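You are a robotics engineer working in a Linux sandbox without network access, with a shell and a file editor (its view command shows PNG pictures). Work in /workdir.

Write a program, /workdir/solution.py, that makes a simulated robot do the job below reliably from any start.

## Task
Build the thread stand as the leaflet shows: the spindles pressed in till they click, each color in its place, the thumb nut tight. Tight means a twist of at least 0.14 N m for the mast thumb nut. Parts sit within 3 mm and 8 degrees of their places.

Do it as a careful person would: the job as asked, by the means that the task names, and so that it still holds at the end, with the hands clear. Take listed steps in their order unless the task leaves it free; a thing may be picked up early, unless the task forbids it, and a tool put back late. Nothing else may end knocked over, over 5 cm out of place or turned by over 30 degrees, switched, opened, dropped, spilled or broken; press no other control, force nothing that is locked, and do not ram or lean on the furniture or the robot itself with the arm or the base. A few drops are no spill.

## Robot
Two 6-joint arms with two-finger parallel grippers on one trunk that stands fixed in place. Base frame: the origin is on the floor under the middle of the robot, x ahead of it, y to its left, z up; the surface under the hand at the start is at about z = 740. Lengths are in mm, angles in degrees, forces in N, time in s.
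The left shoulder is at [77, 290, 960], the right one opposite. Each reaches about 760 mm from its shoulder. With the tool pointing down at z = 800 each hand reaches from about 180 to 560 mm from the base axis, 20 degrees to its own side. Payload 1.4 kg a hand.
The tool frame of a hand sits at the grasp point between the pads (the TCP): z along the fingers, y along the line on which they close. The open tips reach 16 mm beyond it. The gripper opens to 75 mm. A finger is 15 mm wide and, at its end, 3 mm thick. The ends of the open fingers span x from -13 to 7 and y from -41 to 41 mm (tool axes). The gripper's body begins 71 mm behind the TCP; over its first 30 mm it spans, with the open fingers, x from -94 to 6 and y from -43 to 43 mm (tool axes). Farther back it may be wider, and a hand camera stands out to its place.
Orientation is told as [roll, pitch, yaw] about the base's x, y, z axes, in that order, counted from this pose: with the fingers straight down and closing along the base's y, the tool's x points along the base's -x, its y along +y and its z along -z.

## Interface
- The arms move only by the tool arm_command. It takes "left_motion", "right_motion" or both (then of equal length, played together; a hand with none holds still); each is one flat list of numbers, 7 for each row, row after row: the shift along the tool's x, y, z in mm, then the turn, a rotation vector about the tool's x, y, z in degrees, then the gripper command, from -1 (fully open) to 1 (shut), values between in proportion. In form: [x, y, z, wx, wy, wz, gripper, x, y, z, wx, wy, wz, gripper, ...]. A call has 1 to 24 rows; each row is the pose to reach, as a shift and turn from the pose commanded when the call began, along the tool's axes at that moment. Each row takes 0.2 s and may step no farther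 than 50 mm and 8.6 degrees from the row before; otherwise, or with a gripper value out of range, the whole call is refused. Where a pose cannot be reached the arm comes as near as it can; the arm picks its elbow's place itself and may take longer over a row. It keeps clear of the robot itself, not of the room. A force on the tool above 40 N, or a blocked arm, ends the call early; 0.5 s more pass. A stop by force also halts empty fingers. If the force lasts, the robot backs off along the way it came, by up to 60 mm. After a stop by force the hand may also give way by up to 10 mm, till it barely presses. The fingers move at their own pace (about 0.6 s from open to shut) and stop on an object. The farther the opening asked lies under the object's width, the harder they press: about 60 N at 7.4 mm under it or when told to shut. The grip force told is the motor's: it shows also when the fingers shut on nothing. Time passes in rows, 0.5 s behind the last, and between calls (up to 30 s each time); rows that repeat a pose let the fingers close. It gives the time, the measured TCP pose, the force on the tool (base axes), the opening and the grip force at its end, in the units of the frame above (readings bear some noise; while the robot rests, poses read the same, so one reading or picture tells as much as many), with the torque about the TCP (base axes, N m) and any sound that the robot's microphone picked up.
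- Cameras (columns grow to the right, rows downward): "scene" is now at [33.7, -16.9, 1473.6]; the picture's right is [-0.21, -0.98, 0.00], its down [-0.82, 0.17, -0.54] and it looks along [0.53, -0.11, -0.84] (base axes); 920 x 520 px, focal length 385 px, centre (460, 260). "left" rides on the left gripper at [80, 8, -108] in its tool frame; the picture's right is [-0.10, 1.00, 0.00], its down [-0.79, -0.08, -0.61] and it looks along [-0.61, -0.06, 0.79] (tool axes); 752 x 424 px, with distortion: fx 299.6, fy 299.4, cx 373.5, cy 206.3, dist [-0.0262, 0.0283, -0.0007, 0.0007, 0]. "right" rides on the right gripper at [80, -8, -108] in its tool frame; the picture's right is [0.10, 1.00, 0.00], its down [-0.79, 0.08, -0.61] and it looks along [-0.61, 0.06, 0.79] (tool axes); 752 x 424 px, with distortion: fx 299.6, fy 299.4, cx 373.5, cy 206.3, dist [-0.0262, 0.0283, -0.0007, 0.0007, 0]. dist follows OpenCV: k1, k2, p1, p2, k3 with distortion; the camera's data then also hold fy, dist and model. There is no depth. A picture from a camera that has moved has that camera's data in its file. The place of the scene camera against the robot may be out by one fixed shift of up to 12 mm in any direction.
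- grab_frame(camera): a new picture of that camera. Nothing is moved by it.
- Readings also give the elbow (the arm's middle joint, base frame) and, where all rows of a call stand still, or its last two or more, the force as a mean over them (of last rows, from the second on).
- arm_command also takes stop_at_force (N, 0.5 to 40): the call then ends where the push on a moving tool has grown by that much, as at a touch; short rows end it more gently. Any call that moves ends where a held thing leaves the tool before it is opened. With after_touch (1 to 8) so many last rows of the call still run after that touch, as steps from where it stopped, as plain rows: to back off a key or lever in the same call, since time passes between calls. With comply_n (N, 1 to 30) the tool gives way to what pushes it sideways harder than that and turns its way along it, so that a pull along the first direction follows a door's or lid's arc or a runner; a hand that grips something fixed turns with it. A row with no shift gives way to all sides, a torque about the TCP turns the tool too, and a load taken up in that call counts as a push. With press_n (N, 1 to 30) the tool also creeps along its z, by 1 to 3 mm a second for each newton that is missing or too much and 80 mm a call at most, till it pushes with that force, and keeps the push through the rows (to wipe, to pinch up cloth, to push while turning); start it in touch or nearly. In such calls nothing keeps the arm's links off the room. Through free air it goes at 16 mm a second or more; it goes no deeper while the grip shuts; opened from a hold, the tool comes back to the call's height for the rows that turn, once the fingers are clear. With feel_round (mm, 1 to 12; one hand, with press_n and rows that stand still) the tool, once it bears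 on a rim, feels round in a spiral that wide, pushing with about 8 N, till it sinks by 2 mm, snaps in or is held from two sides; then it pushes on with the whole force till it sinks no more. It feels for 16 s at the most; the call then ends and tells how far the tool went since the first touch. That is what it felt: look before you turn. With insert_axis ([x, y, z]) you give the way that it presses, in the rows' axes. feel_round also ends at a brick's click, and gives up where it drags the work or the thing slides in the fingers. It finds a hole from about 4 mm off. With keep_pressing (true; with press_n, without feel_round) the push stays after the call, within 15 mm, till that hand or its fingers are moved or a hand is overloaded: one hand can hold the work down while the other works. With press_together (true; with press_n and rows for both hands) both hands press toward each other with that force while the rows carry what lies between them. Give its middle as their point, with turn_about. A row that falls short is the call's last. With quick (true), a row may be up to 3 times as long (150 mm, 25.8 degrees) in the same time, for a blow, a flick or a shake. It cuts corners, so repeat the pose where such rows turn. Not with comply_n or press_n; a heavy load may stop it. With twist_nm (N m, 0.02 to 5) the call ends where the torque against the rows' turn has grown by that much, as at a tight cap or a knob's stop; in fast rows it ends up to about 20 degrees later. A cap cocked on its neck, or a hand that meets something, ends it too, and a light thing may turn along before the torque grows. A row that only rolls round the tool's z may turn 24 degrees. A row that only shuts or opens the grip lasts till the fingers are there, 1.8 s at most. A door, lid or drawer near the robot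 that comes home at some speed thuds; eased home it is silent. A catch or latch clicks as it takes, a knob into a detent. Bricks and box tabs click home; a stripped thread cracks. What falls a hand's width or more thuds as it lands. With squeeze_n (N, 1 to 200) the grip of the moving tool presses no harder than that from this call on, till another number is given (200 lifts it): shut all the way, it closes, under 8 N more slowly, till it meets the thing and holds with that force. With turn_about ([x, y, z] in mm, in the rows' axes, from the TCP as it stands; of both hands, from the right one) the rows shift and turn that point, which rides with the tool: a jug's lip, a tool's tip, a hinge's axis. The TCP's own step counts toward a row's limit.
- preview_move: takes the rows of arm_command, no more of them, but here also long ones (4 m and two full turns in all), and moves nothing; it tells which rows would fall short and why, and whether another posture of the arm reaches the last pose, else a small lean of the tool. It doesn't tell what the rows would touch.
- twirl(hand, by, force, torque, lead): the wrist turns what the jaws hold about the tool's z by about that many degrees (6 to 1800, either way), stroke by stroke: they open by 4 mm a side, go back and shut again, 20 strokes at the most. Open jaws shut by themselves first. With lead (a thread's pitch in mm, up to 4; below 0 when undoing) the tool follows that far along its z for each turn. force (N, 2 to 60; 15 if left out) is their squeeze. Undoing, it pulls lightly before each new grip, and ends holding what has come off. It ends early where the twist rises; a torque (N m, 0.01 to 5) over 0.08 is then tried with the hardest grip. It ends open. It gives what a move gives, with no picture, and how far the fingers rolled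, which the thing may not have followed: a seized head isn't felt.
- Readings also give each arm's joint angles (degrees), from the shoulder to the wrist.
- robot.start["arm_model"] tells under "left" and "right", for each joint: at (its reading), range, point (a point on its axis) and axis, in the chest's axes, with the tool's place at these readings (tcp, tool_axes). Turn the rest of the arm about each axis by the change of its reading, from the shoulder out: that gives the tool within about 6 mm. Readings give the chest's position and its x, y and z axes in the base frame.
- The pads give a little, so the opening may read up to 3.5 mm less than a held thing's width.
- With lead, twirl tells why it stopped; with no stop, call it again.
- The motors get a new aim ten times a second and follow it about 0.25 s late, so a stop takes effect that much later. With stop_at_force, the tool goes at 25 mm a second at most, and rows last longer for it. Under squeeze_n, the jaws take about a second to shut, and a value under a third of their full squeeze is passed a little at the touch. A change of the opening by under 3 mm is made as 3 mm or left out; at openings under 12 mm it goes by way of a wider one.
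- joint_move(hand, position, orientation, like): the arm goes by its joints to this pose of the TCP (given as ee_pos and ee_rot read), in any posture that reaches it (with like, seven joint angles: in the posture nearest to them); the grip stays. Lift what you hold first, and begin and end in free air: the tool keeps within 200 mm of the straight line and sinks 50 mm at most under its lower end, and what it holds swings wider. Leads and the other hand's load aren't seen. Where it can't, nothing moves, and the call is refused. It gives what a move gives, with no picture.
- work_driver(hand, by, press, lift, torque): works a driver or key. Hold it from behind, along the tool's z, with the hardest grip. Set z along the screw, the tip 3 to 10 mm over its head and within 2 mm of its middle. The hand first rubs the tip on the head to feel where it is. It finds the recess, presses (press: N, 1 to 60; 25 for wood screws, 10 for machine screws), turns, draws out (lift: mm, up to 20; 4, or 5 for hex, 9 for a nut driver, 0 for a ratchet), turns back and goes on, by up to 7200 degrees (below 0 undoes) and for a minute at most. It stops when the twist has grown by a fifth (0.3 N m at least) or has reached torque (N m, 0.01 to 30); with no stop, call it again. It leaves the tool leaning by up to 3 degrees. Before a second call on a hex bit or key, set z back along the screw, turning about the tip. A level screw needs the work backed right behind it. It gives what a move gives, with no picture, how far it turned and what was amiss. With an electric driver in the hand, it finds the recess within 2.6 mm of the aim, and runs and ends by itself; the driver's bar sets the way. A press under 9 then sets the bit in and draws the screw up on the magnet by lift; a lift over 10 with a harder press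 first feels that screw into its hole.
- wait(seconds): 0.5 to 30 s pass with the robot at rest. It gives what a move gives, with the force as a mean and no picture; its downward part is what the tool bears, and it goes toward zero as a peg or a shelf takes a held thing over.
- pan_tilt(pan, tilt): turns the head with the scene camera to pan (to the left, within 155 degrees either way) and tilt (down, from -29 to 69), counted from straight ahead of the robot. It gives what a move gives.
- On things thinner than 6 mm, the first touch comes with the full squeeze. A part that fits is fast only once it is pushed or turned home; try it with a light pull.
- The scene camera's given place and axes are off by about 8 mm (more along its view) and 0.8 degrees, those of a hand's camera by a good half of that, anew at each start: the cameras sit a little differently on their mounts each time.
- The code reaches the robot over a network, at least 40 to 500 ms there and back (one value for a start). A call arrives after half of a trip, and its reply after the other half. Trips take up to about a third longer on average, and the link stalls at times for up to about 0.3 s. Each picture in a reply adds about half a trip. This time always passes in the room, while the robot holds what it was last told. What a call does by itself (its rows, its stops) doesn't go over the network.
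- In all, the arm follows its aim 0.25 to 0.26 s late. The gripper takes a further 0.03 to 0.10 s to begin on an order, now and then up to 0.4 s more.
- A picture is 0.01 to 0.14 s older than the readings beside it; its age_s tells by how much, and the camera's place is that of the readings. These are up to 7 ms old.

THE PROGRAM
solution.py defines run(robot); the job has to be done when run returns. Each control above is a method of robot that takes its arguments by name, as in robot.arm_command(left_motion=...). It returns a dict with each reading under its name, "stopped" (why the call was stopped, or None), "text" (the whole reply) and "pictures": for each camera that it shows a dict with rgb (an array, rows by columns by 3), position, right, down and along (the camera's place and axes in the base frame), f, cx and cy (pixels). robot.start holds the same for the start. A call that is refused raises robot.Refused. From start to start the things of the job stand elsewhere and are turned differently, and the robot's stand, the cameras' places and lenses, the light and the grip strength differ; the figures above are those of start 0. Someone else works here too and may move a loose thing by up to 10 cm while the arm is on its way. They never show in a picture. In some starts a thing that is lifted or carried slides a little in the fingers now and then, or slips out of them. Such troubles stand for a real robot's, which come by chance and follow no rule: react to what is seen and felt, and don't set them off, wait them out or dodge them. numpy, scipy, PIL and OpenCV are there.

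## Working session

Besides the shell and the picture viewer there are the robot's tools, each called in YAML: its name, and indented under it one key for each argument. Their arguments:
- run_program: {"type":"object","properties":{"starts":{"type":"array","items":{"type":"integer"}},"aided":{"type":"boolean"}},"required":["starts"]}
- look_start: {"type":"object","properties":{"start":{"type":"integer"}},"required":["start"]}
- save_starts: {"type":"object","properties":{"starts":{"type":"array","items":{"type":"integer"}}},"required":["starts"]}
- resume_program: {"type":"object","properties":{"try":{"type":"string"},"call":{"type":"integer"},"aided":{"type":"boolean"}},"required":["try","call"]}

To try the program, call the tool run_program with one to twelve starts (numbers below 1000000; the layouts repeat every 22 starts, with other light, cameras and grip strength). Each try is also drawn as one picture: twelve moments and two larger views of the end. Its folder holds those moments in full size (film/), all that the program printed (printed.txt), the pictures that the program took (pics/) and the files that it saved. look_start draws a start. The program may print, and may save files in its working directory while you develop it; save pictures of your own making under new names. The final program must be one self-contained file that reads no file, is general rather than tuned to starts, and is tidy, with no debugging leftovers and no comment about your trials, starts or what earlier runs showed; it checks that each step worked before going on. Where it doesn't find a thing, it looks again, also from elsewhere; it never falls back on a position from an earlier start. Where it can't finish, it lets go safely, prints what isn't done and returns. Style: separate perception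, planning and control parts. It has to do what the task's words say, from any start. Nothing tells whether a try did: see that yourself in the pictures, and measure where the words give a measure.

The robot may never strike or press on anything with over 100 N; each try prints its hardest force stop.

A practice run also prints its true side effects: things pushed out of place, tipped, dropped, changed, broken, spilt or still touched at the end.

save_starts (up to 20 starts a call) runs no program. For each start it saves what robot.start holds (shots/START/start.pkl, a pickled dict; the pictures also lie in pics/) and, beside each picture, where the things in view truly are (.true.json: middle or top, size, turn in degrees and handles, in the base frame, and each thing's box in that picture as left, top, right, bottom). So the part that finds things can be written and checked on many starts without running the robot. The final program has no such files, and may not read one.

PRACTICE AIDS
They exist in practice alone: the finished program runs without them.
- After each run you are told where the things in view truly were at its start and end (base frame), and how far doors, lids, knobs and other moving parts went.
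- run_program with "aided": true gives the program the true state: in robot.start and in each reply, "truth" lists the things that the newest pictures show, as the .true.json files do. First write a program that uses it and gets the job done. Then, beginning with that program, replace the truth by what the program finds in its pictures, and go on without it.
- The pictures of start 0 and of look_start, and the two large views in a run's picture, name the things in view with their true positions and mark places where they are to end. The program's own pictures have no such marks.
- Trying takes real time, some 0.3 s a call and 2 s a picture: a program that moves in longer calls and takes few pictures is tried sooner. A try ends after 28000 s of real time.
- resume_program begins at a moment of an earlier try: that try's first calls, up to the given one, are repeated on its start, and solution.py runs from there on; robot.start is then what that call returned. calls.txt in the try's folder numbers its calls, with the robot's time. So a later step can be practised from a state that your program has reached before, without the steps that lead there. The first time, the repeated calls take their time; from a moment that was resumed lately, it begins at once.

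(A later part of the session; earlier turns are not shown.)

View /workdir/v/m.png

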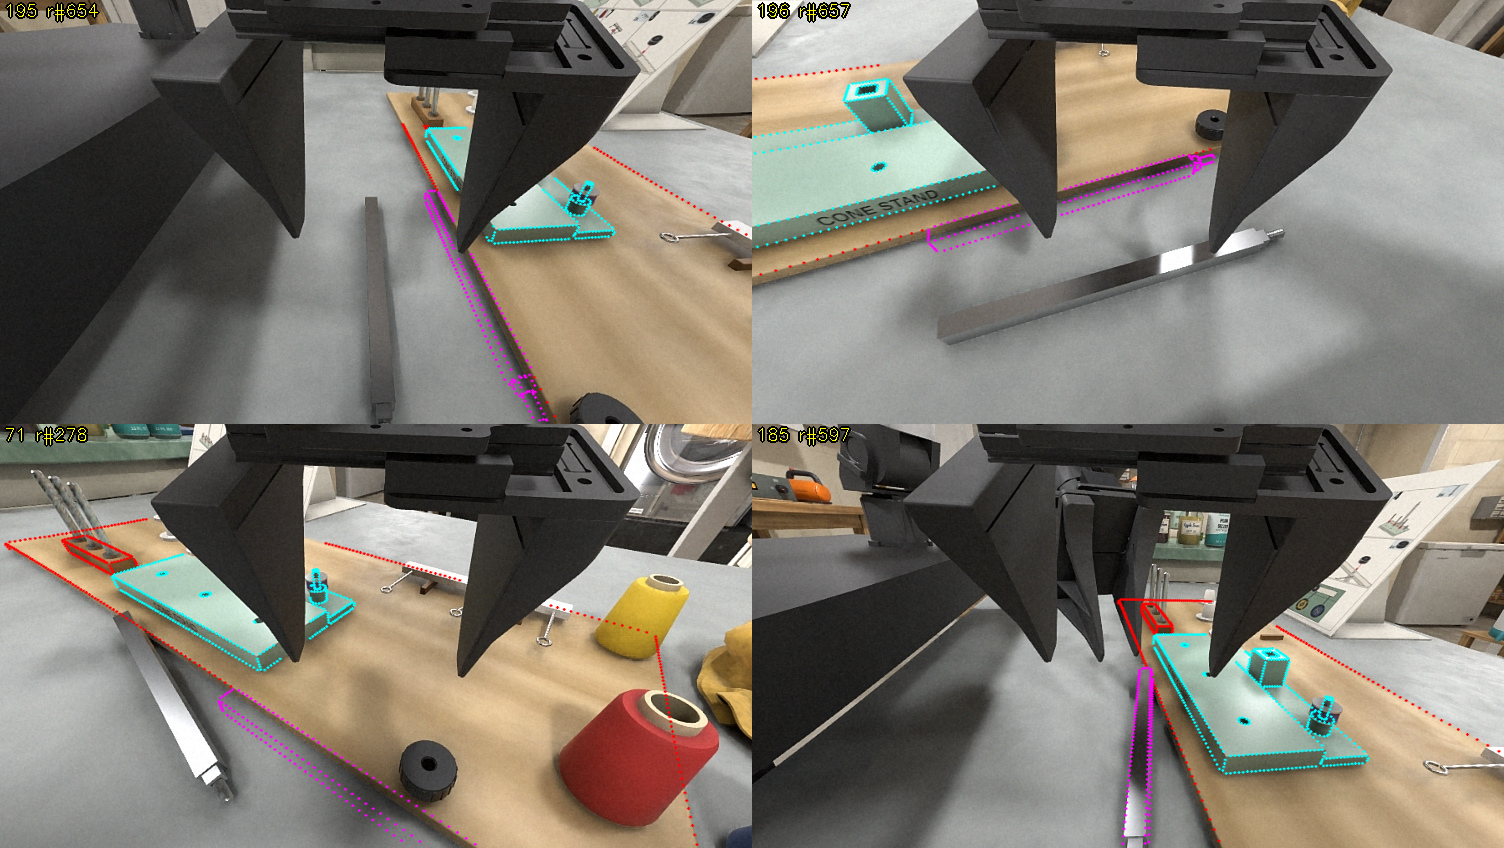

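```bash
cd /workdir && cat src/d_fitting.py; cat dev/cp.py; cat dev/dbg.py; ls dev
```

```text
import copy
import cv2
import numpy as np
from scipy.linalg import block_diag
from a_geometry import *

# ======================================================================== perception: pictures and shape fitting


class View:
    """A picture, the pose of its camera and how that may be off, and what is known to stand in front of the things."""

    def __init__(self, picture):
        self.rgb = picture["rgb"].astype(np.float32)
        self.light = cv2.GaussianBlur(self.rgb ** 2 / 160, (0, 0), 0.7)
        self.focal = np.array([picture["f"], picture.get("fy", picture["f"])])
        self.centre = np.array([picture["cx"], picture["cy"]]) - 0.5
        self.distortion = picture.get("dist", np.zeros(5))
        axes = np.c_[picture["right"], picture["down"], picture["along"]]
        self.camera = pose(turn(turn_of(axes)), picture["position"])
        self.blocked = np.zeros(self.rgb.shape[:2], np.uint8)
        self.occluders, self.freedoms, self.ignored, self._edge_maps = [], [], [], []

    def at(self, camera):
        view = copy.copy(self)
        view.camera = camera
        return view

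    @property
    def eye(self):
        return self.camera[:3, 3]

    def _distorted(self, xy):
        k1, k2, p1, p2, k3 = self.distortion
        x, y = xy[..., 0], xy[..., 1]
        r2 = np.minimum(x * x + y * y, 4)
        gain = 1 + r2 * (k1 + r2 * (k2 + r2 * k3))
        return np.stack([x * gain + 2 * p1 * x * y + p2 * (r2 + 2 * x * x),
                         y * gain + 2 * p2 * x * y + p1 * (r2 + 2 * y * y)], -1)

    def local(self, points):
        return (np.asarray(points, float) - self.eye) @ self.camera[:3, :3]

    def project(self, points):
        p = self.local(points)
        return self.centre + self.focal * self._distorted((p[..., :2] / np.maximum(p[..., 2:], 1)).clip(-20, 20))

    def ray(self, pixels):
        seen = (np.asarray(pixels, float) - self.centre) / self.focal
        xy = seen
        for _ in range(6):
            xy = xy + seen - self._distorted(xy)
        return unit(np.concatenate([xy, np.ones_like(xy[..., :1])], -1)) @ self.camera[:3, :3].T

    def on_level(self, pixels, z):
        ray = self.ray(pixels)
        return self.eye + ray * ((z - self.eye[2]) / np.minimum(ray[..., 2:], -1e-3))

    def scale(self, point):
        """Pixels per mm at this point."""
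        return self.focal[0] / max(self.local(point)[2], 20)

    def silhouette(self, shape, T, grow=0):
        mask = np.zeros_like(self.blocked)
        for corners in shape.corners:
            points = apply(T, corners)
            if (self.local(points)[:, 2] > 10).all():
                cv2.fillConvexPoly(mask, cv2.convexHull(np.rint(self.project(points)).astype(np.int32)), 1)
        return cv2.dilate(mask, np.ones((2 * grow + 1,) * 2, np.uint8))

    def is_free(self, pixels):
        height, width = self.blocked.shape
        u, v = np.rint(pixels).astype(int).T
        inside = (u > 2) & (v > 2) & (u < width - 3) & (v < height - 3)
        return inside & (self.blocked[v.clip(0, height - 1), u.clip(0, width - 1)] == 0)

    def colours(self, pixels):
        pixels = np.asarray(pixels, np.float32)
        rows = pixels.reshape(len(pixels), -1, 2)
        values = cv2.remap(self.light, rows, None, cv2.INTER_LINEAR, borderMode=cv2.BORDER_REPLICATE)
        return values.reshape(*pixels.shape[:-1], 3)

    def edge_maps(self):
        """For eight directions, how clear an edge runs across that direction near each pixel (0 to 1)."""
        if not self._edge_maps:
            image = np.log(cv2.GaussianBlur(self.rgb, (0, 0), 1.0) + 40)
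            du, dv = (cv2.Sobel(image, cv2.CV_32F, i, 1 - i, scale=1 / 8) for i in (1, 0))
            uu, uv, vv = (du * du).sum(2), (du * dv).sum(2), (dv * dv).sum(2)
            for angle in np.arange(8) * np.pi / 8:
                c, s = np.float32(np.cos(angle)), np.float32(np.sin(angle))
                across = c * c * uu + 2 * c * s * uv + s * s * vv
                clear = np.maximum(4 * across - 3 * (uu + vv), 0) / (uu + vv + 0.05 ** 2)
                self._edge_maps.append(cv2.GaussianBlur(clear, (0, 0), 1.0))
        return self._edge_maps


def visible_edges(view, shape, T, others=(), gap=3.0):
    """Edge points of the shape at T that show in the view: their places, pixels and pixel normals."""
    eye = apply(inverse(T), view.eye)
    points, directions = shape.edges(eye, gap / view.scale(T[:3, 3]))
    world = apply(T, points)
    pixels = view.project(world)
    keep = view.is_free(pixels) & (view.local(world)[:, 2] > 20)
    keep[keep] = ~shape.hides(eye, points[keep])
    for other, where in [*others, *view.occluders]:
        to_other = inverse(where)
        keep[keep] = ~other.hides(apply(to_other, view.eye), apply(to_other, world[keep]), margin=0.3)
    cells = np.floor(pixels[keep] * 2 / gap) @ (1, 4096)  # edges that are seen end on would crowd into a few pixels
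    keep = np.flatnonzero(keep)[np.unique(cells, return_index=True)[1]]
    along = unit(view.project(world[keep] + 0.1 * directions[keep] @ T[:3, :3].T) - pixels[keep])
    return world[keep], pixels[keep], along[:, ::-1] * (-1, 1)


def edge_candidates(view, pixels, normals, reach, count=4):
    """The clearest edges along each normal: their offsets in pixels and their clearness (0 to 1)."""
    offsets = np.arange(-reach - 1, reach + 1.1, 0.5)
    line = pixels[:, None] + offsets[None, :, None] * normals[:, None]
    aside = normals[:, None, ::-1] * (-1.2, 1.2)
    left, middle, right = (view.colours(line + k * aside) for k in (-1, 0, 1))
    profile = (left + middle + right) / 3
    slope = np.linalg.norm(profile[:, 2:] - profile[:, :-2], axis=2)
    sideways = np.linalg.norm(right - left, axis=2)[:, 1:-1] / 2.4
    contrast = np.maximum(slope - sideways, 0) / (profile[:, 1:-1].mean(2) + 15)
    before, here, after = slope[:, :-2], slope[:, 1:-1], slope[:, 2:]
    clear = (contrast ** 2 / (contrast ** 2 + 0.09 ** 2))[:, 1:-1] * ((here > before) & (here >= after))
    exact = offsets[2:-2] + 0.25 * ((after - before) / np.maximum(2 * here - before - after, 1e-6)).clip(-1, 1)
    best = np.argsort(-clear, axis=1)[:, :count]
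    return np.take_along_axis(exact, best, 1), np.take_along_axis(clear, best, 1)


def pixel_rates(view, points, normals, pivot):
    """How far the points move along their normals, in pixels, for each part of a twist about the pivot."""
    p = view.local(points)
    n = normals * view.focal / p[:, 2:]
    rate = np.c_[n, -(n * p[:, :2]).sum(1) / p[:, 2]] @ view.camera[:3, :3].T
    return np.c_[rate, np.radians(np.cross(points - pivot, rate))]


def best_shift(view, pixels, normals, reach):
    """The shift of the picture points that lays them best on edges, and the mean clearness there."""
    shifts = steps(reach, 1 + reach // 24).astype(int)
    bins = np.rint(np.arctan2(normals[:, 1], normals[:, 0]) * 8 / np.pi).astype(int) % 8
    height, width = view.blocked.shape
    u, v = np.rint(pixels).astype(int).T
    u, v = (u[:, None, None] + shifts).clip(0, width - 1), (v[:, None, None] + shifts[:, None]).clip(0, height - 1)
    score = sum((edges[v[bins == i], u[bins == i]] * (view.blocked[v[bins == i], u[bins == i]] == 0)).sum(0)
                for i, edges in enumerate(view.edge_maps())) / len(pixels)
    row, column = np.unravel_index(score.argmax(), score.shape)
    return shifts[[column, row]], float(score.max())


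def scatter(shift, angle, axes=np.eye(3)):
    """The covariance of a twist with these spreads (numbers, or triples along the axes)."""
    return block_diag(*(axes * np.square(spread) @ axes.T for spread in (shift, angle)))


class Freedom:
    """A way in which things may be off: by a twist about the pivot with this covariance."""

    def __init__(self, pivot, covariance):
        variances, directions = np.linalg.eigh(covariance)
        self.pivot, self.covariance, self.basis = pivot, covariance, directions * np.sqrt(variances.clip(0))


class Body:
    """A shape at a pose from which it may be off by its freedoms."""

    def __init__(self, shape, T, *freedoms):
        self.shape, self.T, self.freedoms = shape, T, freedoms


def displaced(T, freedoms, twists):
    for freedom in freedoms:
        T = moved(T, twists.get(freedom, np.zeros(6)), freedom.pivot)
    return T


class Outline:
    """The edges of a body that show in a view, and how fast they move with each of the freedoms."""

    SWELL = 0.45  # by how many pixels light and shade make things look stouter or slimmer

    def __init__(self, view, body, twists, freedoms, others, gap):
        self.view, self.body = view, body
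        self.seen = view.at(displaced(view.camera, view.freedoms, twists))
        T = displaced(body.T, body.freedoms, twists)
        points, self.pixels, self.normals = visible_edges(self.seen, body.shape, T, others, gap)
        self.rates = np.zeros((len(points), 6 * len(freedoms)))
        for i, freedom in enumerate(freedoms):
            sign = (freedom in body.freedoms) - (freedom in view.freedoms)
            if sign:
                pivot = freedom.pivot + twists.get(freedom, np.zeros(6))[:3]
                rates = sign * pixel_rates(self.seen, points, self.normals, pivot)
                self.rates[:, 6 * i:6 * i + 6] = rates @ freedom.basis

    @property
    def swell(self):
        outward = ((self.pixels - self.pixels.mean(0)) * self.normals).sum(1)
        return self.SWELL * np.tanh(outward / 2)


def outlines(views, bodies, twists, freedoms, others, gap):
    placed = [(body.shape, displaced(body.T, body.freedoms, twists)) for body in bodies]
    every = [Outline(view, body, twists, freedoms, [*others, *placed[:i], *placed[i + 1:]], gap)
             for view in views for i, body in enumerate(bodies) if body not in view.ignored]
    return [outline for outline in every if len(outline.pixels)]


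def search(view, bodies, twists, freedom, reach, others=(), gap=3.0):
    """Slides the bodies' edges over the picture by one freedom. Gives the best match's score and twists."""
    seen = outlines([view], bodies, twists, [freedom], others, gap)
    if sum(len(outline.pixels) for outline in seen) < 8:
        return 0.0, twists
    pixels, normals, rates = (np.concatenate([getattr(outline, name) for outline in seen])
                              for name in ("pixels", "normals", "rates"))
    shift, score = best_shift(view, pixels, normals, int(reach))
    values = np.linalg.solve(rates.T @ rates + np.eye(6), rates.T @ normals @ shift)
    return score, {**twists, freedom: twists.get(freedom, 0) + freedom.basis @ values}


def best_of(scored, count):
    return [entry[1:] if len(entry) > 2 else entry[1] for entry in sorted(scored, key=lambda entry: -entry[0])[:count]]


class Fit:
    """The twists of the views' and the bodies' freedoms at which the bodies' edges lie on those in the pictures."""

    def __init__(self, views, bodies, twists, others=(), blurs=(4, 2, 1, 0.6), gap=3.0, only=None):
        self.freedoms = only or list(dict.fromkeys(freedom for each in (*views, *bodies) for freedom in each.freedoms))
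        basis = block_diag(*(freedom.basis for freedom in self.freedoms))
        stacked = np.concatenate([twists.get(each, np.zeros(6)) for each in self.freedoms])
        self.values = np.linalg.pinv(basis, 1e-6) @ stacked
        self.twists, self.information = twists, np.eye(len(basis))
        for blur in blurs:
            self.outlines = outlines(views, bodies, self.twists, self.freedoms, others, gap)
            if self.outlines:
                self._improve(blur)
                self.twists = {**twists, **dict(zip(self.freedoms, (basis @ self.values).reshape(-1, 6)))}

    def _improve(self, blur):
        candidates = [edge_candidates(each.view, each.pixels, each.normals, int(2.5 * blur + 1.5))
                      for each in self.outlines]
        offsets, clear = map(np.concatenate, zip(*candidates))
        rates = np.c_[np.concatenate([outline.rates for outline in self.outlines]),
                      block_diag(*(outline.swell[:, None] for outline in self.outlines))]
        counts = np.array([len(outline.pixels) for outline in self.outlines])
        weights = np.repeat(1 / (1 + counts / 50), counts) / blur ** 2
        values = np.r_[self.values, np.zeros(len(counts))]
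        change = 0 * values
        for _ in range(5):
            miss = offsets - (rates @ change)[:, None]
            likely = clear * np.exp(-0.5 * (miss / blur) ** 2)
            share = likely / (likely.sum(1, keepdims=True) + 0.15)
            weighted = rates.T * share.sum(1) * weights
            self.information = weighted @ rates + np.eye(len(values))
            wanted = (share * offsets).sum(1) / (share.sum(1) + 1e-9)
            change = np.linalg.solve(self.information, weighted @ wanted - values)
        self.values = (values + change)[:len(self.values)]
        found = (clear * np.exp(-0.5 * (miss / 0.8) ** 2)).max(1)
        for outline, matches in zip(self.outlines, np.split(found, counts.cumsum())):
            outline.matches = matches

    def pose(self, body):
        return displaced(body.T, body.freedoms, self.twists)

    def covariance(self, freedom):
        block = slice(6 * self.freedoms.index(freedom), 6 * self.freedoms.index(freedom) + 6)
        return freedom.basis @ np.linalg.inv(self.information)[block, block] @ freedom.basis.T

    def matches(self, body=None, view=None):
        """For each edge point that should show, how well it does (0 to 1)."""
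        return np.concatenate([[], *(outline.matches for outline in self.outlines
                                     if body in (None, outline.body) and view in (None, outline.view))])

    def support(self, body=None, view=None):
        """The share of the edges that show where they should; a few points alone count for little."""
        matches = self.matches(body, view)
        return matches.sum() / (len(matches) + 8)

    @property
    def merit(self):
        return self.support() - 0.003 * self.values @ self.values
"load a checkpoint offline"
import sys,glob,types
sys.path[:0]=['/workdir/src','/workdir/dev']
from n_job import *
import tracing,n_job
tracing.STATE['file']=sys.stdout
class Dummy:
    Refused=Exception;start={}
def load(run,n):
    d=sorted(glob.glob(f'/workdir/runs/{run}'))[-1]
    job=tracing.restore(Dummy(),f'{d}/cp_{n}.pkl')
    for a in job.world.arms: a.snags=getattr(a,'snags',[])
    return job,job.world
def names(world,*without):
    return ['table','board','bearers','base']+['clutter']*len(world.clutter)+['trunk','beyond']+[p.name for p in world.placed(*without)]+[a.name+x for a in world.arms if a not in without for x in(' hand',' forearm')]
def show_gaps(arm,world,q):
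    obs=[(*s,0.) for s in world.supports()]+world.obstacles(arm,arm.held);T=arm.tools_at(q[None]);fg=forearm_gaps(arm,q[None],obs)[:,0]
    print(q.round(),'slack %.0f'%arm.chain.slack(q),place_of(T[0]).round(),[(n,round(float(arm.shape.gaps(T,o,w,40.)[0])),round(float(f)),d) for n,(o,w,d),f in zip(names(world,arm,arm.held),obs,fg) if min(arm.shape.gaps(T,o,w,40.)[0],f)<20+d])
def why(arm,world,part,T,tool,opening,rise):
    hand=hand_shape(arm.side,opening);wo=[part,*world.arms];obs=[(*s,0) for s in world.supports()]+world.obstacles(*wo)
    for n,st in (('at',tool),('back',backed(tool,50)),('up',shifted(tool,rise*Z)),('back20',backed(tool,20))):
        q=arm.postures_for(st[None]);print(n,q[0].round(),'slack %.1f'%arm.chain.slack(q)[0],'self %.1f'%hand.gaps(st[None],part.shape,T,9.)[0],'fore %.0f'%forearm_gaps(arm,q,obs).min(),[(k,round(float(g),1)) for k,(o,w,d) in zip(names(world,*wo),obs) if (g:=hand.gaps(st[None],o,w,9.)[0])<9])
import sys,pickle,cv2,numpy as np
sys.path[:0]=['/workdir/src','/workdir/dev']
from a_geometry import *
from c_shapes import *
from d_fitting import *
from mont import mont,lab
np.set_printoptions(precision=2,suppress=True,linewidth=170)
def draw(view,items,scale=1.,box=None,flip=True,text='',others=()):
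    im=view.rgb.clip(0,255).astype(np.uint8)
    if box is None: box=(0,0,im.shape[1],im.shape[0])
    x0,y0,x1,y1=[int(v) for v in box]
    im=cv2.copyMakeBorder(im,400,400,400,400,cv2.BORDER_CONSTANT)[y0+400:y1+400,x0+400:x1+400]
    im=cv2.resize(im,None,fx=scale,fy=scale,interpolation=cv2.INTER_CUBIC)
    cols=[(255,0,0),(0,255,255),(255,0,255),(0,255,0),(255,255,0)]
    for k,(shape,T) in enumerate(items):
        p,px,n=visible_edges(view,shape,T,[o for o in others if o[1] is not T])
        for u,v in (px-(x0,y0)+.5)*scale-.5: cv2.circle(im,(int(round(u*4)),int(round(v*4))),3,cols[k%5],-1,cv2.LINE_AA,2)
    if flip: im=im[::-1,::-1]
    return lab(im,text)
def around(view,p,r):
    u,v=view.project(np.array(p,float));return (int(u-r),int(v-r),int(u-r)+2*r,int(v-r)+2*r)
def refine(make,g,groups,prior,gsig=3.,blurs=(2,1,.7,.6,.6),others=lambda T:(),gap=3.):
    """make(g,view)->Shape; groups: list of [views,T,expected]; joint fit of the shape numbers g (dict) and the poses"""
    names=list(g);g0=np.array([g[n] for n in names],float);x=g0.copy();K=len(x)
    for blur in blurs:
        H=np.eye(K)/gsig**2;b=-(x-g0)/gsig**2;back=[];rs=[]
        for grp in groups:
            views,T,exp=grp[:3];Js=[];Os=[];Cs=[]
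            for v in views:
                sh=make(dict(zip(names,x)),v);eye=apply(inverse(T),v.eye);sp=gap/v.scale(T[:3,3])
                P0,_=sh.edges(eye,sp);p,px,n=visible_edges(v,sh,T,others(T),gap)
                if len(p)<3: continue
                idx=np.array([np.argmin(((P0-q)**2).sum(1)) for q in p]);J=np.zeros((len(p),K))
                for k in range(K):
                    y=x.copy();y[k]+=1e-4;P1,_=make(dict(zip(names,y)),v).edges(eye,sp)
                    if len(P1)==len(P0): J[:,k]=((v.project(apply(T,P1[idx]))-px)*n).sum(1)/1e-4
                o,c=edge_candidates(v,px,n,int(2.5*blur+1.5));Js.append(np.c_[J,pixel_rates(v,T,p,n)]);Os.append(o);Cs.append(c)
            if not Js: back.append(None);continue
            J,o,c=map(np.concatenate,(Js,Os,Cs));l=c*np.exp(-.5*(o/blur)**2);sh_=l/(l.sum(1,keepdims=True)+.15);w=sh_.sum(1)/blur**2;m=(sh_*o).sum(1)/(sh_.sum(1)+1e-9)
            rs.append((np.sum(w*m*m)/w.sum())**.5)
            A=(J.T*w)@J;r=(J.T*w)@m;A[K:,K:]+=prior;r[K:]-=prior@difference(T,exp);Ai=np.linalg.inv(A[K:,K:])
            H+=A[:K,:K]-A[:K,K:]@Ai@A[K:,:K];b+=r[:K]-A[:K,K:]@Ai@r[K:];back.append((Ai,A[K:,:K],r[K:]))
        dx=np.linalg.solve(H,b);x+=dx
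        for grp,bk in zip(groups,back):
            if bk: grp[1]=nudged(grp[1],bk[0]@(bk[2]-bk[1]@dx))
    sd=np.sqrt(np.diag(np.linalg.inv(H)))
    print('rms',np.round(np.mean(rs),2),' '.join(f'{n}={a:.2f}({s:.2f})' for n,a,s in zip(names,x,sd)))
    return dict(zip(names,x))
def mount(s):
    a=unit([-.6093,-.0600*s,.7906]);r=unit([-.0977*s,.9952,0]);d=unit(np.cross(a,r));r=np.cross(d,a)
    return pose(np.c_[r,d,a],[81.2,7.3*s,-107.9])
def load_view(s):
    if 'rgb' not in s: s['rgb']=cv2.imdecode(s['jpg'],1)
    C=s['camera'];v=View(dict(rgb=s['rgb'],f=s['focal'][0],fy=s['focal'][1],cx=s['centre'][0]+.5,cy=s['centre'][1]+.5,dist=s['dist'],right=C[:3,0],down=C[:3,1],along=C[:3,2],position=C[:3,3]))
    v.blocked=np.unpackbits(s['blocked'])[:v.blocked.size].reshape(v.blocked.shape);return v
__pycache__
aided.py
ba0.py
build.py
built_038.py
built_044.py
cal.py
cal0.pkl
cal1.pkl
cal2.py
cal3.py
cal4.py
cal5.py
cal6.py
cov2.py
cp.py
ctl.py
dbg.py
dims.py
dims2.py
ed.py
fake.py
fingers.py
fr.py
inject.py
kin.py
lab.py
lg.sh
lint.py
mastcov.py
mastwhy.py
mont.py
mv.py
offline.py
ov.py
push_test.py
rec_test.py
routes.py
rs.sh
sm.sh
solution_dev.py
src_044
st.py
sv.py
t.py
tracing.py
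vis.py
wrap.py
```

```bash
cd /workdir && cat dev/tracing.py; cat src/f_world.py
```

```text
"development traces"
import time,pickle,numpy as np,cv2,traceback,sys
np.set_printoptions(precision=2,suppress=True,linewidth=200)
from a_geometry import *
STATE={'truth':[],'n':0,'origin':np.zeros(3),'file':None,'t0':time.time(),'clock':0}
SHOTS=[]
def log(*a):
    if STATE['file'] is None: STATE['file']=open('log.txt','w',buffering=1)
    print(f"#{STATE['n']}",*a,file=STATE['file'])
NAMES={'bobbin':'wound bobbin','thumb nut':'mast thumb nut','mast':'square mast'}
def truth_of(part,T=None):
    T=part.T if T is None else T
    if T is None: return None
    ts=[t for t in STATE['truth'] if 'centre' in t and (t['name']==NAMES.get(part.name,part.name) or part.colour and t['name']==part.colour+' thread cone')]
    return min(ts,key=lambda t:norm(np.array(t['centre'])-STATE['origin']-apply(T,part.shape.middle))) if ts else None
def err(part,T=None):
    t=truth_of(part,T)
    if not t: return ''
    T=part.T if T is None else T;m=part.shape.middle if part.kind.name!='cone' else np.array([0,0,29.])
    return f"err{(apply(T,m)-(np.array(t['centre'])-STATE['origin'])).round(1)} tilt {angle_between(axis_of(T),Z):.1f}/{t['tilt']}"
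def tru(*names): return ' '.join(f"{t['name'].split()[-1]}{np.array(t['centre'])-STATE['origin']} y{t['yaw']} t{t['tilt']}" for t in STATE['truth'] if t['name'] in names)
def dump(view,items,tag):
    SHOTS.append(dict(jpg=cv2.imencode('.jpg',view.rgb.astype(np.uint8),[cv2.IMWRITE_JPEG_QUALITY,96,cv2.IMWRITE_JPEG_SAMPLING_FACTOR,cv2.IMWRITE_JPEG_SAMPLING_FACTOR_444])[1],camera=view.camera,focal=view.focal,centre=view.centre,dist=view.distortion,blocked=np.packbits(view.blocked),tag=f"{tag}#{STATE['n']}",cam='hand',items=items,truth=STATE['truth'],origin=STATE['origin'],occ=[T for s,T in view.occluders]));view.shot=len(SHOTS)-1
def save(): pickle.dump(SHOTS,open('shots.pkl','wb'))
def desc(T):
    z=axis_of(T);return f"az{bearing(z):.0f} tilt{angle_between(z,-Z):.0f} lean{np.degrees(np.arcsin(T[2,1])):.0f}"
def push(self):
    _, points, axes = self.chain.forward(self.posture);levers = np.cross(axes, place_of(self.reading) - points) / 1000
    return axes_of(self.calibration.robot_base) @ np.linalg.solve(levers.T @ (levers / self.STIFFNESS[:, None]) * 1000, place_of(self.aim) - place_of(self.reading))
def state(arm,goal):
    d=difference(arm.lead,goal).round(1);return f"off{d} push{push(arm).round(1)} F{arm.read('ft_force')} w{arm.opening}"
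def checkpoint(job,name):
    from c_things import Kind,Grip,BOBBIN,NUT,HOLDER,CONE,SPINDLE,MAST,BAR
    K=[BOBBIN,NUT,HOLDER,CONE,SPINDLE,MAST,BAR];link=job.link;r=link.robot;link.robot=None;rd=link.readings;link.readings=None
    class P(pickle.Pickler):
        def persistent_id(s,o):
            if isinstance(o,Kind): return ('k',o.name)
            for k in K:
                if o is k.shape: return ('s',k.name)
    P(open(f'cp_{name}.pkl','wb')).dump((job,STATE['origin'],STATE['n']));link.robot=r;link.readings=rd
def restore(robot,path):
    from c_things import BOBBIN,NUT,HOLDER,CONE,SPINDLE,MAST,BAR
    class U(pickle.Unpickler):
        def persistent_load(s,i): k=[k for k in (BOBBIN,NUT,HOLDER,CONE,SPINDLE,MAST,BAR) if k.name==i[1]][0];return k if i[0]=='k' else k.shape
    job,o,STATE['n']=U(open(path,'rb')).load();job.link.robot=Spy(robot);STATE['origin']=o;job.link.readings=robot.start;return job
def trace(what,*a):
    if what=='anchor':
        sg,arm,view,f=a;dump(view,[],arm.name[0]);view.arm=arm
        log('   look',view.shot,arm.name[0],'sup',' '.join(f'{f.support(b):.2f}/{len(f.matches(b))}' for b in sg.bodies if len(f.matches(b))),'ign',len(view.ignored),'tw',f.twists.get(view.freedoms[0],np.zeros(6)).round(1))
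    elif what=='find':
        sg,part,body,f=a
        if f.support()<.4: log('  WEAK find',part.name,'sup %.2f n %d'%(f.support(),len(f.matches())),err(part,f.pose(body)))
        sg.subject=part
    elif what=='recognise':
        r=a[0];part=r.part;b=r.best
        for v in r.views:
            if hasattr(v,'shot'): SHOTS[v.shot]['items']=[i for i in SHOTS[v.shot]['items'] if i[0]=='base']+[(part.kind.name,b.T)]
        log('  recognise',part.name,[getattr(v,'shot',0) for v in r.views],'sup',np.array(b.supports),'lvl',b.is_level,'lead %.2f ev %.0f'%(r.lead,b.evidence),'SURE' if r.is_sure else '-',b.middle.round(),err(part,b.T))
    elif what=='conclude':
        sg,f=a
        for v in sg.views:
            SHOTS[v.shot]['camera']=v.arm.tool@v.arm.mount;SHOTS[v.shot]['items']=[('base',sg.world.base)]+[(p.kind.name,p.T) for p in sg.world.placed()]
        p=getattr(sg,'subject',None)
        if p in sg.parts:
            b=sg.parts[p];log('   fit',p.name,[v.shot for v in sg.views],' '.join(f'{f.support(b,v):.2f}/{len(f.matches(b,v))}' for v in sg.views),f.twists[b.freedoms[0]].round(1),err(p),'base',difference(sg.world.base,np.eye(4))[[0,1,5]].round(1))
    elif what=='lookout': z=axis_of(a[2]);log('   lookout',a[0].name[0],'cost %.1f az %.0f tilt %.0f'%(a[1],bearing(z),angle_between(z,-Z)),place_of(a[2]).round(),'legs',a[3] and len(a[3])-1)
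    elif what=='closed': log('  closed',a[1].name,'w',a[0].opening,'g',a[0].read('grip_force'),'off',difference(a[0].tool,a[2]).round(1))
    elif what=='line_up': log('  line_up',a[1].name,'miss',a[2].round(1),a[3])
    elif what in('bear','turn','rub','slid','pressed'): log(' ',what,state(*a[:2]),*a[2:])
    elif what=='plan':
        p,t=a;log(' PLAN',p.name,p.middle.round(),t and f"{t.arm.name} final={t.final} cost {t.cost:.1f} {desc(p.T@t.tool_on_part)} hold {desc(t.grip.holding)} to {place_of(t.goal).round()}")
    elif what=='drag': log('  DRAG',a[0].name,a[0].middle.round(),a[1].name,desc(a[2]),a[3].round())
    elif what=='set_down': log('  set_down',a[0].name,err(a[0]))
    elif what=='gap': log('  gap %.2f'%a[0].gap,'skew %.1f'%difference(a[0].bar.T,a[0].world.base)[5],tru('mast thumb nut','guide bar','thread stand base'))
    elif what=='stroke': s=a[0];log('  stroke',*a[1:],'turned %.0f'%(bearing(axis_of(s.arm.tool))-s.first),'dz %.1f'%(s.arm.tool-s._tools(s.first))[2,3],'M',s.arm.read('ft_torque'),'w',s.arm.opening)
    elif what=='step': log('STEP',a[1],'clock',STATE['clock'],'real %.0f'%(time.time()-STATE['t0']),'cpu %.0f'%time.process_time());checkpoint(a[0],STATE['n']);save()
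    elif what=='mishap': log('MISHAP',a[1] if type(a[1]).__name__=='Mishap' else 'Error '+repr(a[1]),'@',' < '.join(f.name for f in traceback.extract_tb(a[1].__traceback__)[:0:-1]));checkpoint(a[0],STATE['n']);save()
    else: log(' ',*a)
class Spy:
    KNOWN=('left','right','chest','head','clock','text','truth','pictures','arm_model','taken')
    def __init__(s,robot):
        s.robot=robot;s.start=robot.start;s.Refused=robot.Refused;STATE['truth']=robot.start.get('truth') or [];s.prev={};s.orient()
    def orient(s):
        for t in STATE['truth']:
            if t['name']=='square mast' and not STATE['origin'].any(): b=t['centre'];STATE['origin']=np.array([b[0]-133.5,round((b[1]-185)/10)*10,751.])
    def __getattr__(s,name):
        def call(**k):
            try: r=getattr(s.robot,name)(**k)
            finally: STATE['n']+=1
            STATE['truth']=r.get('truth') or STATE['truth'];STATE['clock']=r.get('clock',STATE['clock']);s.orient()
            if name!='grab_frame':
                extra=[l for l in r['text'].split('\n') if l and (not l.startswith(s.KNOWN) or l.startswith(('left hand','right hand')))]
                if extra: log('  !',name,*[e[:260] for e in extra])
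            return r
        return call
def resumed(robot,path,body):
    import n_job
    job=restore(robot,path)
    for p in job.world.parts:
        for k,v in dict(backdrop=None,lost_at=np.zeros(3),dead_ends=[]).items():
            if not hasattr(p,k): setattr(p,k,v)
    for a in job.world.arms:
        a.update()
        if not hasattr(a,'snags'): a.snags=[]
    try: body(job,job.world)
    except Exception: log(traceback.format_exc());print(traceback.format_exc())
    finally: log('END',STATE['clock']);save()
def cont(job,w,upto=None):
    "continues the job from a checkpoint"
    from n_job import BOBBIN,MAST,SPINDLE,HOLDER,CONE,BAR,NUT,Place,at,BOBBIN_SEAT,MAST_SEAT,SPINDLE_SEATS,COLLAR,FLANGE,MAST_SHOULDER,BAR_THICKNESS,THREAD_START,unseen_parts,Mishap
    import n_job;job.to_do+=['x']*9
    def fit(kind,places,colours=None):
        done=[p for p in w.seated if p.kind is kind];n=len(done)
        r=done+job.fit(kind,places[n:],colours and colours[n:])
        if kind.name==upto: raise StopIteration
        return r
    try:
        fit(BOBBIN,[Place(BOBBIN_SEAT)]);mast,=fit(MAST,[Place(MAST_SEAT)]);sp=fit(SPINDLE,[Place(s) for s in SPINDLE_SEATS])
        hs=fit(HOLDER,[Place(at(0,0,COLLAR),s) for s in sp]);fit(CONE,[Place(at(0,0,FLANGE),h) for h in hs],[p.colour for p in w.parts if p.kind is CONE])
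        bar,=fit(BAR,[Place(at(0,0,MAST_SHOULDER),mast)]);nut,=(p for p in w.parts if p.kind is NUT)
        job.persist(job.fasten,nut,Place(at(0,0,BAR_THICKNESS+THREAD_START),bar));abs(w.skew_of(bar)-.5)>2.5 and job.persist(n_job.centre_bar,w,bar,min(w.skew_of(bar)+5,.5));print('unseen',job.persist(unseen_parts,w))
    except StopIteration: pass
    job.finish()
import numpy as np
from a_geometry import *
from c_things import *
from d_fitting import *

# ======================================================================== what is known of the room


class Mishap(Exception):
    """Something didn't go as planned."""


class Part:
    """One part of the kit. T is its pose, None while it is lost; doubt says within how many mm that is known.

    A part lies level if its height and tilt follow from its support. It has a place once it sits on the stand.
    Grips that have failed on it are shunned. backdrop is the head's latest picture in which its pose was known.
    """

    def __init__(self, kind, T=None, doubt=12.0, colour=None):
        self.kind, self.shape, self.T, self.doubt, self.colour = kind, kind.shape, T, doubt, colour
        self.name = f"{colour} {kind.name}" if colour else kind.name
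        self.level, self.place, self.has_to_click, self.shunned = True, None, kind is SPINDLE, []
        self.backdrop, self.lost_at, self.dead_ends = None, np.zeros(3), []

    def lose(self):
        self.T, self.lost_at = None, self.whereabouts

    def suspect(self, T):
        """Takes the part to lie roughly at T."""
        self.T, self.level, self.doubt = T, True, 12.0

    @property
    def whereabouts(self):
        return self.lost_at if self.T is None else self.middle

    @property
    def middle(self):
        return apply(self.T, self.shape.middle)


class Place:
    """Where a part belongs: at an offset from the part that carries it, or from the base."""

    def __init__(self, offset, host=None):
        self.offset, self.host = offset, host


class World:
    def __init__(self):
        self.base, self.base_covariance = np.eye(4), scatter((0.3, 0.3, 0), (0, 0, 0.1))
        self.parts, self.seated, self.arms, self.clutter, self.fixtures = [], [], [], [], []
        self.head = None

    def base_was_touched(self):
        self.base_covariance = self.base_covariance + scatter((1.5, 1.5, 0), (0, 0, 0.7))

    def move_base(self, T):
        for part in self.seated:
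            part.T = T @ inverse(self.base) @ part.T
        self.base, self.base_covariance = T, scatter((3, 3, 0), (0, 0, 1.5))

    @property
    def bars(self):
        """The guide bar, once it sits on the mast."""
        return [part for part in self.seated if part.kind is BAR]

    def skew_of(self, part):
        return difference(part.T, self.base)[5]

    def level_at(self, point):
        """The height of what a loose part would come to rest on from here."""
        for bar in self.bars:
            x, y, z = apply(inverse(bar.T), point)
            if abs(x) < 20 and abs(y) < 90 and z > 0:
                return bar.T[2, 3] + BAR_THICKNESS
        x, y, _ = apply(inverse(self.base), point)
        on_base = abs(x) < 56 and abs(y) < 110
        return self.base[2, 3] + (18.0 if x < 18 else 9.7) if on_base else support_level(point)

    def seat(self, part, place):
        part.T, part.place, part.doubt = self.pose_of(place), place, 1.0
        self.seated.append(part)

    def unseat(self, part):
        part.place, part.doubt = None, 12.0
        self.seated.remove(part)

    def pose_of(self, place):
        return (place.host.T if place.host else self.base) @ place.offset

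    def placed(self, *without):
        return [part for part in self.parts if part.T is not None and part not in without]

    def holder_of(self, part):
        return next((arm for arm in self.arms if arm.held is part), None)

    def occluders(self, *without):
        return [(part.shape, part.T) for part in self.placed(*without)]

    def grippers(self, *without):
        return [(gripper_shape(round(arm.opening)), arm.tool) for arm in self.arms if arm not in without]

    def supports(self):
        return [(TABLE_TOP, np.eye(4)), (BOARD, np.eye(4)), (BEARERS, np.eye(4))]

    def obstacles(self, *without):
        """Shapes, their poses, and how much extra room to leave them."""
        return ([(BASE, self.base, 0.0)] + [(*thing, 0.0) for thing in self.clutter + self.fixtures]
                + [(part.shape, part.T, part.doubt) for part in self.placed(*without)]
                + [(*body, 12.0) for arm in self.arms if arm not in without for body in arm.bodies])
```

```bash
cd /workdir && cat dev/rec_test.py dev/inject.py; cat src/c_shapes.py src/a_geometry.py; python3 -c "import cv2;print(cv2.__version__, hasattr(cv2,'createLineSegmentDetector'))"; grep -c "recognise \(mast\|spindle\|guide\)" runs/*/log.txt | grep -v ":0"; df -h . | tail -1
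```

```text
import sys,time;sys.path[:0]=['/workdir/src','/workdir/dev']
from sv import *
from j_sight import *
import tracing,j_sight
j_sight.trace=lambda *a:None
rng=np.random.default_rng(0)
def test(S,name,kindname):
    out=[]
    tr={}
    for s in S:
        for t in s['truth']:
            if t['name'] in KINDS: tr.setdefault((t['name'],tuple(np.round(np.array(t['centre'])/15))),(t,S[-1]['origin']))
    for (nm,_),(t,o) in tr.items():
        c=np.array(t['centre'])-o
        if c[2]>35 or abs(c[0])<60 and abs(c[1])<110: continue
        vs=[]
        for s in S:
            if s['cam']=='scene' or not any(u['name']==nm and norm(np.array(u['centre'])-t['centre'])<3 for u in s['truth']): continue
            v=load_view(s);d=norm(c-v.eye);px=v.project(c)
            if d<330 and norm((px-v.centre)/(300,170))<1 and v.is_free(px[None])[0]: v.freedoms=[Freedom(c,scatter(.8,.1))];vs.append((d,v))
        vs=[v for d,v in sorted(vs,key=lambda e:e[0])]
        if not vs: continue
        w=World();k=KINDS[nm];col=nm.split()[0] if 'thread cone' in nm else None
        p=Part(k,k.resting((*(c[:2]+rng.normal(size=2)*4),support_level(c)),0,0),12,col);r=Recognition(w,p)
        second=[v for v in vs if angle_between(c-v.eye,c-vs[0].eye)>25][:1]
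        for v in [vs[0]]+second:
            t0=time.time();r.add(v);m=apply(r.best.T,(0,0,29) if col else k.shape.middle);tilt=angle_between(axis_of(r.best.T),Z)
            bad=norm(m-c)>4.5 or min(abs(tilt-t['tilt']),abs(180-tilt-t['tilt']) if k is BOBBIN else 999)>8
            if bad or not r.is_sure and (r.best.is_level or len(r.views)>1): print(name,nm,len(r.views),'BAD' if bad else 'ok','SURE' if r.is_sure else '-',np.array(r.best.supports),r.best.is_level,'lead %.2f col %.1f'%(r.lead,r.best.evidence),(m-c).round(1),round(tilt),t['tilt'],'%.1fs'%(time.time()-t0))
            out.append(r.lead)
            if r.is_sure: break
    return out
for n in N[int(sys.argv[1])::2]: o=test(shots(n),n,None);print(n,len(o),min(o))
for n in (11,2,12,15)[int(sys.argv[1])::2]: o=test(pickle.load(open(f'runs/023_start{n}/shots.pkl','rb'))[:20],n,None);print(n,len(o),min(o))
"drops parts on purpose, to try the recovery"
import sys;sys.path[:0]=['/workdir/src','/workdir/dev']
import n_job,tracing,traceback
from n_job import *
LOW=[.05]
def install(drops,seed):
    rng=np.random.default_rng(seed);follow=Arm.follow
    def dropping(self,route):
        p=self.held
        if p and drops.get(p.kind.name,0)>0 and sys._getframe(2).f_code.co_name=='carry_over':
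            drops[p.kind.name]-=1;p.dropped=1
            route=[self.chain.nearest(self.aim),*route[1:]]
            qs=np.concatenate([np.linspace(a,b,int(norm(b-a)/2)+2)[:-1] for a,b in zip(route,route[1:])]+[[route[-1]]]);k=int(rng.uniform(LOW[0],.98)*len(qs))
            self.play(self.chain.forward(qs[:k+1])[0])
            tracing.log('INJECT drop',p.name,p.middle.round())
            self.grip=float(1-2*(self.opening+5)/75);rest=np.r_[qs[k:k+4],[qs[min(k+3,len(qs)-1)]]*2];aims=self.chain.forward(rest)[0]
            self._send(inverse(self.aim)@aims);self.aim=aims[-1]
            self.close(20)
            tracing.log('INJECT failed to drop')
            return follow(self,[route[0],route[-1]])
        return follow(self,route)
    Arm.follow=dropping
def run_with(robot,drops,body):
    install(drops,int(abs(robot.start['left_ee_pos'][0]*10+robot.start['right_ee_pos'][1]*1000)))
    job=Job(tracing.Spy(robot));w=job.world;job.to_do+=['x']*9
    try: body(job,w,job.get_ready());print('done')
    except Exception as e: tracing.log(traceback.format_exc());print('FAILED',repr(e))
    finally: job.finish();tracing.log('END',tracing.STATE['clock']);tracing.save()
def spindles(job,w,c):
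    job.awkward=[];job.fit(MAST,[Place(MAST_SEAT)]);n_job.ATTEMPTS=6
    for s in SPINDLE_SEATS:
        try: job.fit(SPINDLE,[Place(s)])
        except Mishap as e:
            print('FAILED',e);job.finish();w.parts=[p for p in w.parts if p.place or not getattr(p,'dropped',0)]
def rounds(job,w,c):
    n_job.ATTEMPTS=6;job.fit(BOBBIN,[Place(BOBBIN_SEAT)]);job.fit(MAST,[Place(MAST_SEAT)]);sp=job.fit(SPINDLE,[Place(s) for s in SPINDLE_SEATS])
    hs=job.fit(HOLDER,[Place(at(0,0,COLLAR),s) for s in sp]);job.fit(CONE,[Place(at(0,0,FLANGE),h) for h in hs],c)
def masts(job,w,c):
    n_job.ATTEMPTS=14;job.awkward=[];job.fit(BOBBIN,[Place(BOBBIN_SEAT)]);job.fit(MAST,[Place(MAST_SEAT)])
def tall(job,w,c):
    n_job.ATTEMPTS=5
    job.awkward=[];mast,=job.fit(MAST,[Place(MAST_SEAT)]);bar,=job.fit(BAR,[Place(at(0,0,MAST_SHOULDER),mast)]);nut,=(p for p in w.parts if p.kind is NUT)
    job.persist(job.install,nut,Place(at(0,0,BAR_THICKNESS+THREAD_START),bar))
from functools import cached_property, lru_cache
import numpy as np
from scipy.spatial import ConvexHull
from a_geometry import *

# ======================================================================== shapes


class Shape:
    """A rigid thing: the edges that show in pictures and the convex solids that fill it."""

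    def __init__(self):
        self.lines, self.rims, self.flanks, self.solids, self.corners = [], [], [], [], []

    def hull(self, points):
        points = np.asarray(points, float)
        planes = ConvexHull(points).equations
        self.solids.append(planes[np.unique(planes.round(3), axis=0, return_index=True)[1]])
        self.corners.append(points)
        return self

    def block(self, xs, ys, zs, frame=np.eye(4)):
        return self.hull(apply(frame, np.transpose(grid(xs, ys, zs))))

    def rod(self, a, b, radius):
        frame = pose(swing(Z, np.subtract(b, a)), a)
        return self.hull(apply(frame, [radius * heading(angle) + z * Z for z in (0, norm(np.subtract(b, a)))
                                       for angle in range(0, 360, 45)]))

    def outline(self, points, closed=True):
        points = np.asarray(points, float)
        self.lines += list(zip(points, np.roll(points, -1, 0)))[:None if closed else -1]
        return self

    def rectangle(self, xs, ys, z):
        return self.outline([(xs[i], ys[j], z) for i, j in ((0, 0), (0, 1), (1, 1), (1, 0))])

    def box(self, xs, ys, zs, foot=True):
        for z in zs[0 if foot else 1:]:
            self.rectangle(xs, ys, z)
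        for x, y in zip(*grid(xs, ys)):
            self.outline([(x, y, z) for z in zs], closed=False)
        return self.block(xs, ys, zs)

    def rim(self, radius, z, centre=(0, 0)):
        self.rims.append((np.array([*centre, z], float), radius))
        return self

    def frustum(self, low, high, centre=(0, 0), rims=(True, True)):
        """A round solid about z between two (radius, z) sections."""
        for section, shows in zip((low, high), rims):
            if shows:
                self.rim(*section, centre)
        self.flanks.append((np.array([*centre, 0.0]), low, high))
        return self.hull([r * heading(a) + (*centre, z) for r, z in (low, high) for a in range(0, 360, 24)])

    def edges(self, eye, spacing):
        """Points on the edges and on the outline as seen from eye, and their directions."""
        lines = list(self.lines)
        for centre, (r0, z0), (r1, z1) in self.flanks:
            sight = eye - centre
            reach = (r0 + (r1 - r0) * (sight[2] - z0) / (z1 - z0)) / max(norm(sight[:2]), 1e-6)
            if abs(reach) < 1:
                for out in heading(bearing(sight) + np.degrees(np.arccos(reach)) * np.array([-1, 1])):
                    lines.append((centre + r0 * out + z0 * Z, centre + r1 * out + z1 * Z))
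        points, directions = [np.zeros((0, 3))], [np.zeros((0, 3))]
        for a, b in lines:
            length = norm(b - a)
            count = int(np.clip(length / spacing, 1, 24 + length / 8))
            points.append(a + np.outer((np.arange(count) + 1) / (count + 1), b - a))
            directions.append(np.tile((b - a) / length, (count, 1)))
        for centre, radius in self.rims:
            angles = np.linspace(0, 360, int(np.clip(6.3 * radius / spacing, 10, 60)), endpoint=False)
            points.append(centre + radius * heading(angles))
            directions.append(heading(angles + 90))
        return np.concatenate(points), np.concatenate(directions)

    def hides(self, eye, points, margin=-0.5):
        """Which of the points lie behind a solid, grown by margin, as seen from eye."""
        hidden = np.zeros(len(points), bool)
        if not self.solids or not (norm(np.cross(unit(points - eye), self.middle - eye)) < self.radius + 1).any():
            return hidden
        for planes in self.solids:
            outside = planes[:, :3] @ eye + planes[:, 3] - margin
            rate = (points - eye) @ planes[:, :3].T
            reach = -outside / np.where(np.abs(rate) < 1e-9, 1e-9, rate)
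            inward = np.where(rate < 0, reach, 0).max(1)
            hidden |= inward < np.where(rate >= 0, reach, 1).min(1).clip(max=1)
        return hidden

    @cached_property
    def samples(self):
        """The solids' corners, and points between them on the surface."""
        between_corners = []
        for corners in self.corners:
            for face in ConvexHull(corners).simplices:
                for a, b in zip(corners[face], corners[np.roll(face, 1)]):
                    between_corners.append(np.linspace(a, b, min(int(norm(b - a) / 9) + 2, 60)))
        points = np.concatenate(between_corners)
        return np.concatenate([*self.corners, points[np.unique((points / 11).round(), axis=0, return_index=True)[1]]])

    @cached_property
    def bounds(self):
        return self.samples.min(0), self.samples.max(0)

    @cached_property
    def middle(self):
        return np.mean(self.bounds, 0)

    @cached_property
    def radius(self):
        return norm(self.samples - self.middle).max()

    def distance(self, points):
        """About how far the points lie outside, never too much."""
        columns = points.reshape(-1, 3).T
        outside = [(planes[:, :3] @ columns + planes[:, 3:]).max(0) for planes in self.solids]
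        return np.min(outside, 0).reshape(points.shape[:-1])

    def gaps(self, poses, other, where, enough=25.0):
        """The room between this shape at each of the poses and the other shape, up to enough."""
        relative = inverse(where) @ poses
        gaps = np.full(len(poses), enough)
        near = np.flatnonzero(other.distance(apply(relative, self.middle)) < self.radius + enough)
        for a, b, T in ((self, other, relative[near]), (other, self, inverse(relative[near]))):
            within = b.distance(apply(T, a.middle)) < a.radius + enough
            samples = np.c_[a.samples, np.ones(len(a.samples))].T.astype(np.float32)
            x, y, z = (T[within, i].astype(np.float32) @ samples for i in range(3))
            low, high = np.float32(b.bounds[0] - enough), np.float32(b.bounds[1] + enough)
            close = (x > low[0]) & (x < high[0]) & (y > low[1]) & (y < high[1]) & (z > low[2]) & (z < high[2])
            np.minimum.at(gaps, near[within][close.nonzero()[0]], b.distance(np.c_[x[close], y[close], z[close]]))
        return gaps
import numpy as np
from scipy.spatial.transform import Rotation

# ======================================================================== geometry
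# Poses are 4x4 matrices, or arrays of them. Lengths are in mm, angles in degrees.

X, Y, Z = np.eye(3)
DOWN = np.diag([-1.0, 1.0, -1.0])


def turn(vector):
    vector = np.radians(vector)
    return Rotation.from_rotvec(vector.reshape(-1, 3)).as_matrix().reshape(*vector.shape, 3)


def turn_about(axis, angle):
    return turn(np.asarray(angle, float)[..., None] * axis)


def turn_of(R):
    return np.degrees(Rotation.from_matrix(R.reshape(-1, 3, 3)).as_rotvec()).reshape(R.shape[:-1])


def pose(R=np.eye(3), p=(0, 0, 0)):
    p = np.asarray(p, float)
    T = np.zeros((*np.broadcast_shapes(R.shape[:-2], p.shape[:-1]), 4, 4))
    T[..., :3, :3], T[..., :3, 3], T[..., 3, 3] = R, p, 1
    return T


def at(*p):
    return pose(p=p)


def axes_of(T):
    return T[..., :3, :3]


def place_of(T):
    return T[..., :3, 3]


def axis_of(T):
    return T[..., :3, 2]


def inverse(T):
    R = np.swapaxes(axes_of(T), -1, -2)
    return pose(R, -(R @ T[..., :3, 3:])[..., 0])


def apply(T, points):
    """One pose applied to any array of points, or many poses to one point or one list of points."""
    points = np.asarray(points, float)
    origin = place_of(T)[..., None, :] if T.ndim > 2 and points.ndim > 1 else place_of(T)
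    return points @ np.swapaxes(axes_of(T), -1, -2) + origin


def shifted(T, by):
    return pose(axes_of(T), place_of(T) + by)


def pivoted(T, R, pivot):
    return pose(R, pivot - R @ pivot) @ T


def nudged(T, twist):
    """T shifted by twist[:3] and turned about its own origin by twist[3:], in the outer axes."""
    return pose(turn(twist[..., 3:]) @ axes_of(T), place_of(T) + twist[..., :3])


def moved(T, twist, pivot):
    """T turned about the pivot by twist[3:] and shifted by twist[:3]."""
    return shifted(pivoted(T, turn(twist[..., 3:]), pivot), twist[..., :3])


def difference(T, start):
    """The twist that nudges start into T."""
    rotation = turn_of(axes_of(T) @ np.swapaxes(axes_of(start), -1, -2))
    return np.concatenate([place_of(T) - place_of(start), rotation], -1)


def twist_about(pivot, T, start):
    """The twist about the pivot that moves start into T."""
    return difference(T @ inverse(start) @ at(*pivot), at(*pivot))


def norm(v):
    return np.linalg.norm(v, axis=-1)


def unit(v):
    v = np.asarray(v, float)
    return v / np.maximum(norm(v)[..., None], 1e-9)


def heading(angle):
    angle = np.radians(angle)
    return np.stack([np.cos(angle), np.sin(angle), 0 * angle], -1)


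def bearing(v):
    return np.degrees(np.arctan2(v[..., 1], v[..., 0]))


def wrapped(angle):
    return (angle + 180) % 360 - 180


def angle_between(a, b):
    return np.degrees(np.arccos(np.clip((unit(a) * unit(b)).sum(-1), -1, 1)))


def swing(a, b):
    """The shortest rotation that takes direction a to direction b."""
    axis = np.cross(a, b)
    if norm(axis) < 1e-9:
        axis = np.cross(a, X if abs(unit(a)[0]) < 0.9 else Y)
    return turn(unit(axis) * angle_between(a, b))


def grid(*ranges):
    """All combinations of the values, as one flat array for each range."""
    return [values.ravel() for values in np.meshgrid(*ranges, indexing="ij")]


def steps(reach, step):
    """Values a step apart that cover -reach to reach, 0 among them."""
    count = int(round(reach / step))
    return step * np.arange(-count, count + 1.0)


def eased(length):
    """Shares of a way that start and end gently and never step by more than 1 / length."""
    count = int(length * np.pi / 2) + 2
    return (1 - np.cos(np.pi * np.arange(1, count + 1) / count)) / 2


def tool_pose(p, azimuth=0.0, tilt=0.0, roll=0.0):
    """The tool at p, its fingers tilted from straight down toward azimuth, then rolled about them."""
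    return pose(turn_about(Z, azimuth) @ turn_about(-Y, tilt) @ DOWN @ turn_about(Z, roll), p)
4.12.0 True
runs/024_start12/log.txt:33
runs/027_start15/log.txt:61
runs/037_start1/log.txt:205
runs/037_start15/log.txt:167
runs/037_start2/log.txt:144
runs/037_start7/log.txt:209
runs/039_start1/log.txt:26
runs/039_start15/log.txt:13
runs/039_start2/log.txt:14
runs/040_start10/log.txt:41
runs/040_start12/log.txt:2
runs/040_start13/log.txt:7
runs/040_start17/log.txt:12
runs/040_start8/log.txt:37
runs/046_start10/log.txt:13
runs/046_start103/log.txt:13
runs/046_start108/log.txt:10
runs/046_start8/log.txt:152
/dev/vda        252G   15G   67G  19% /
```

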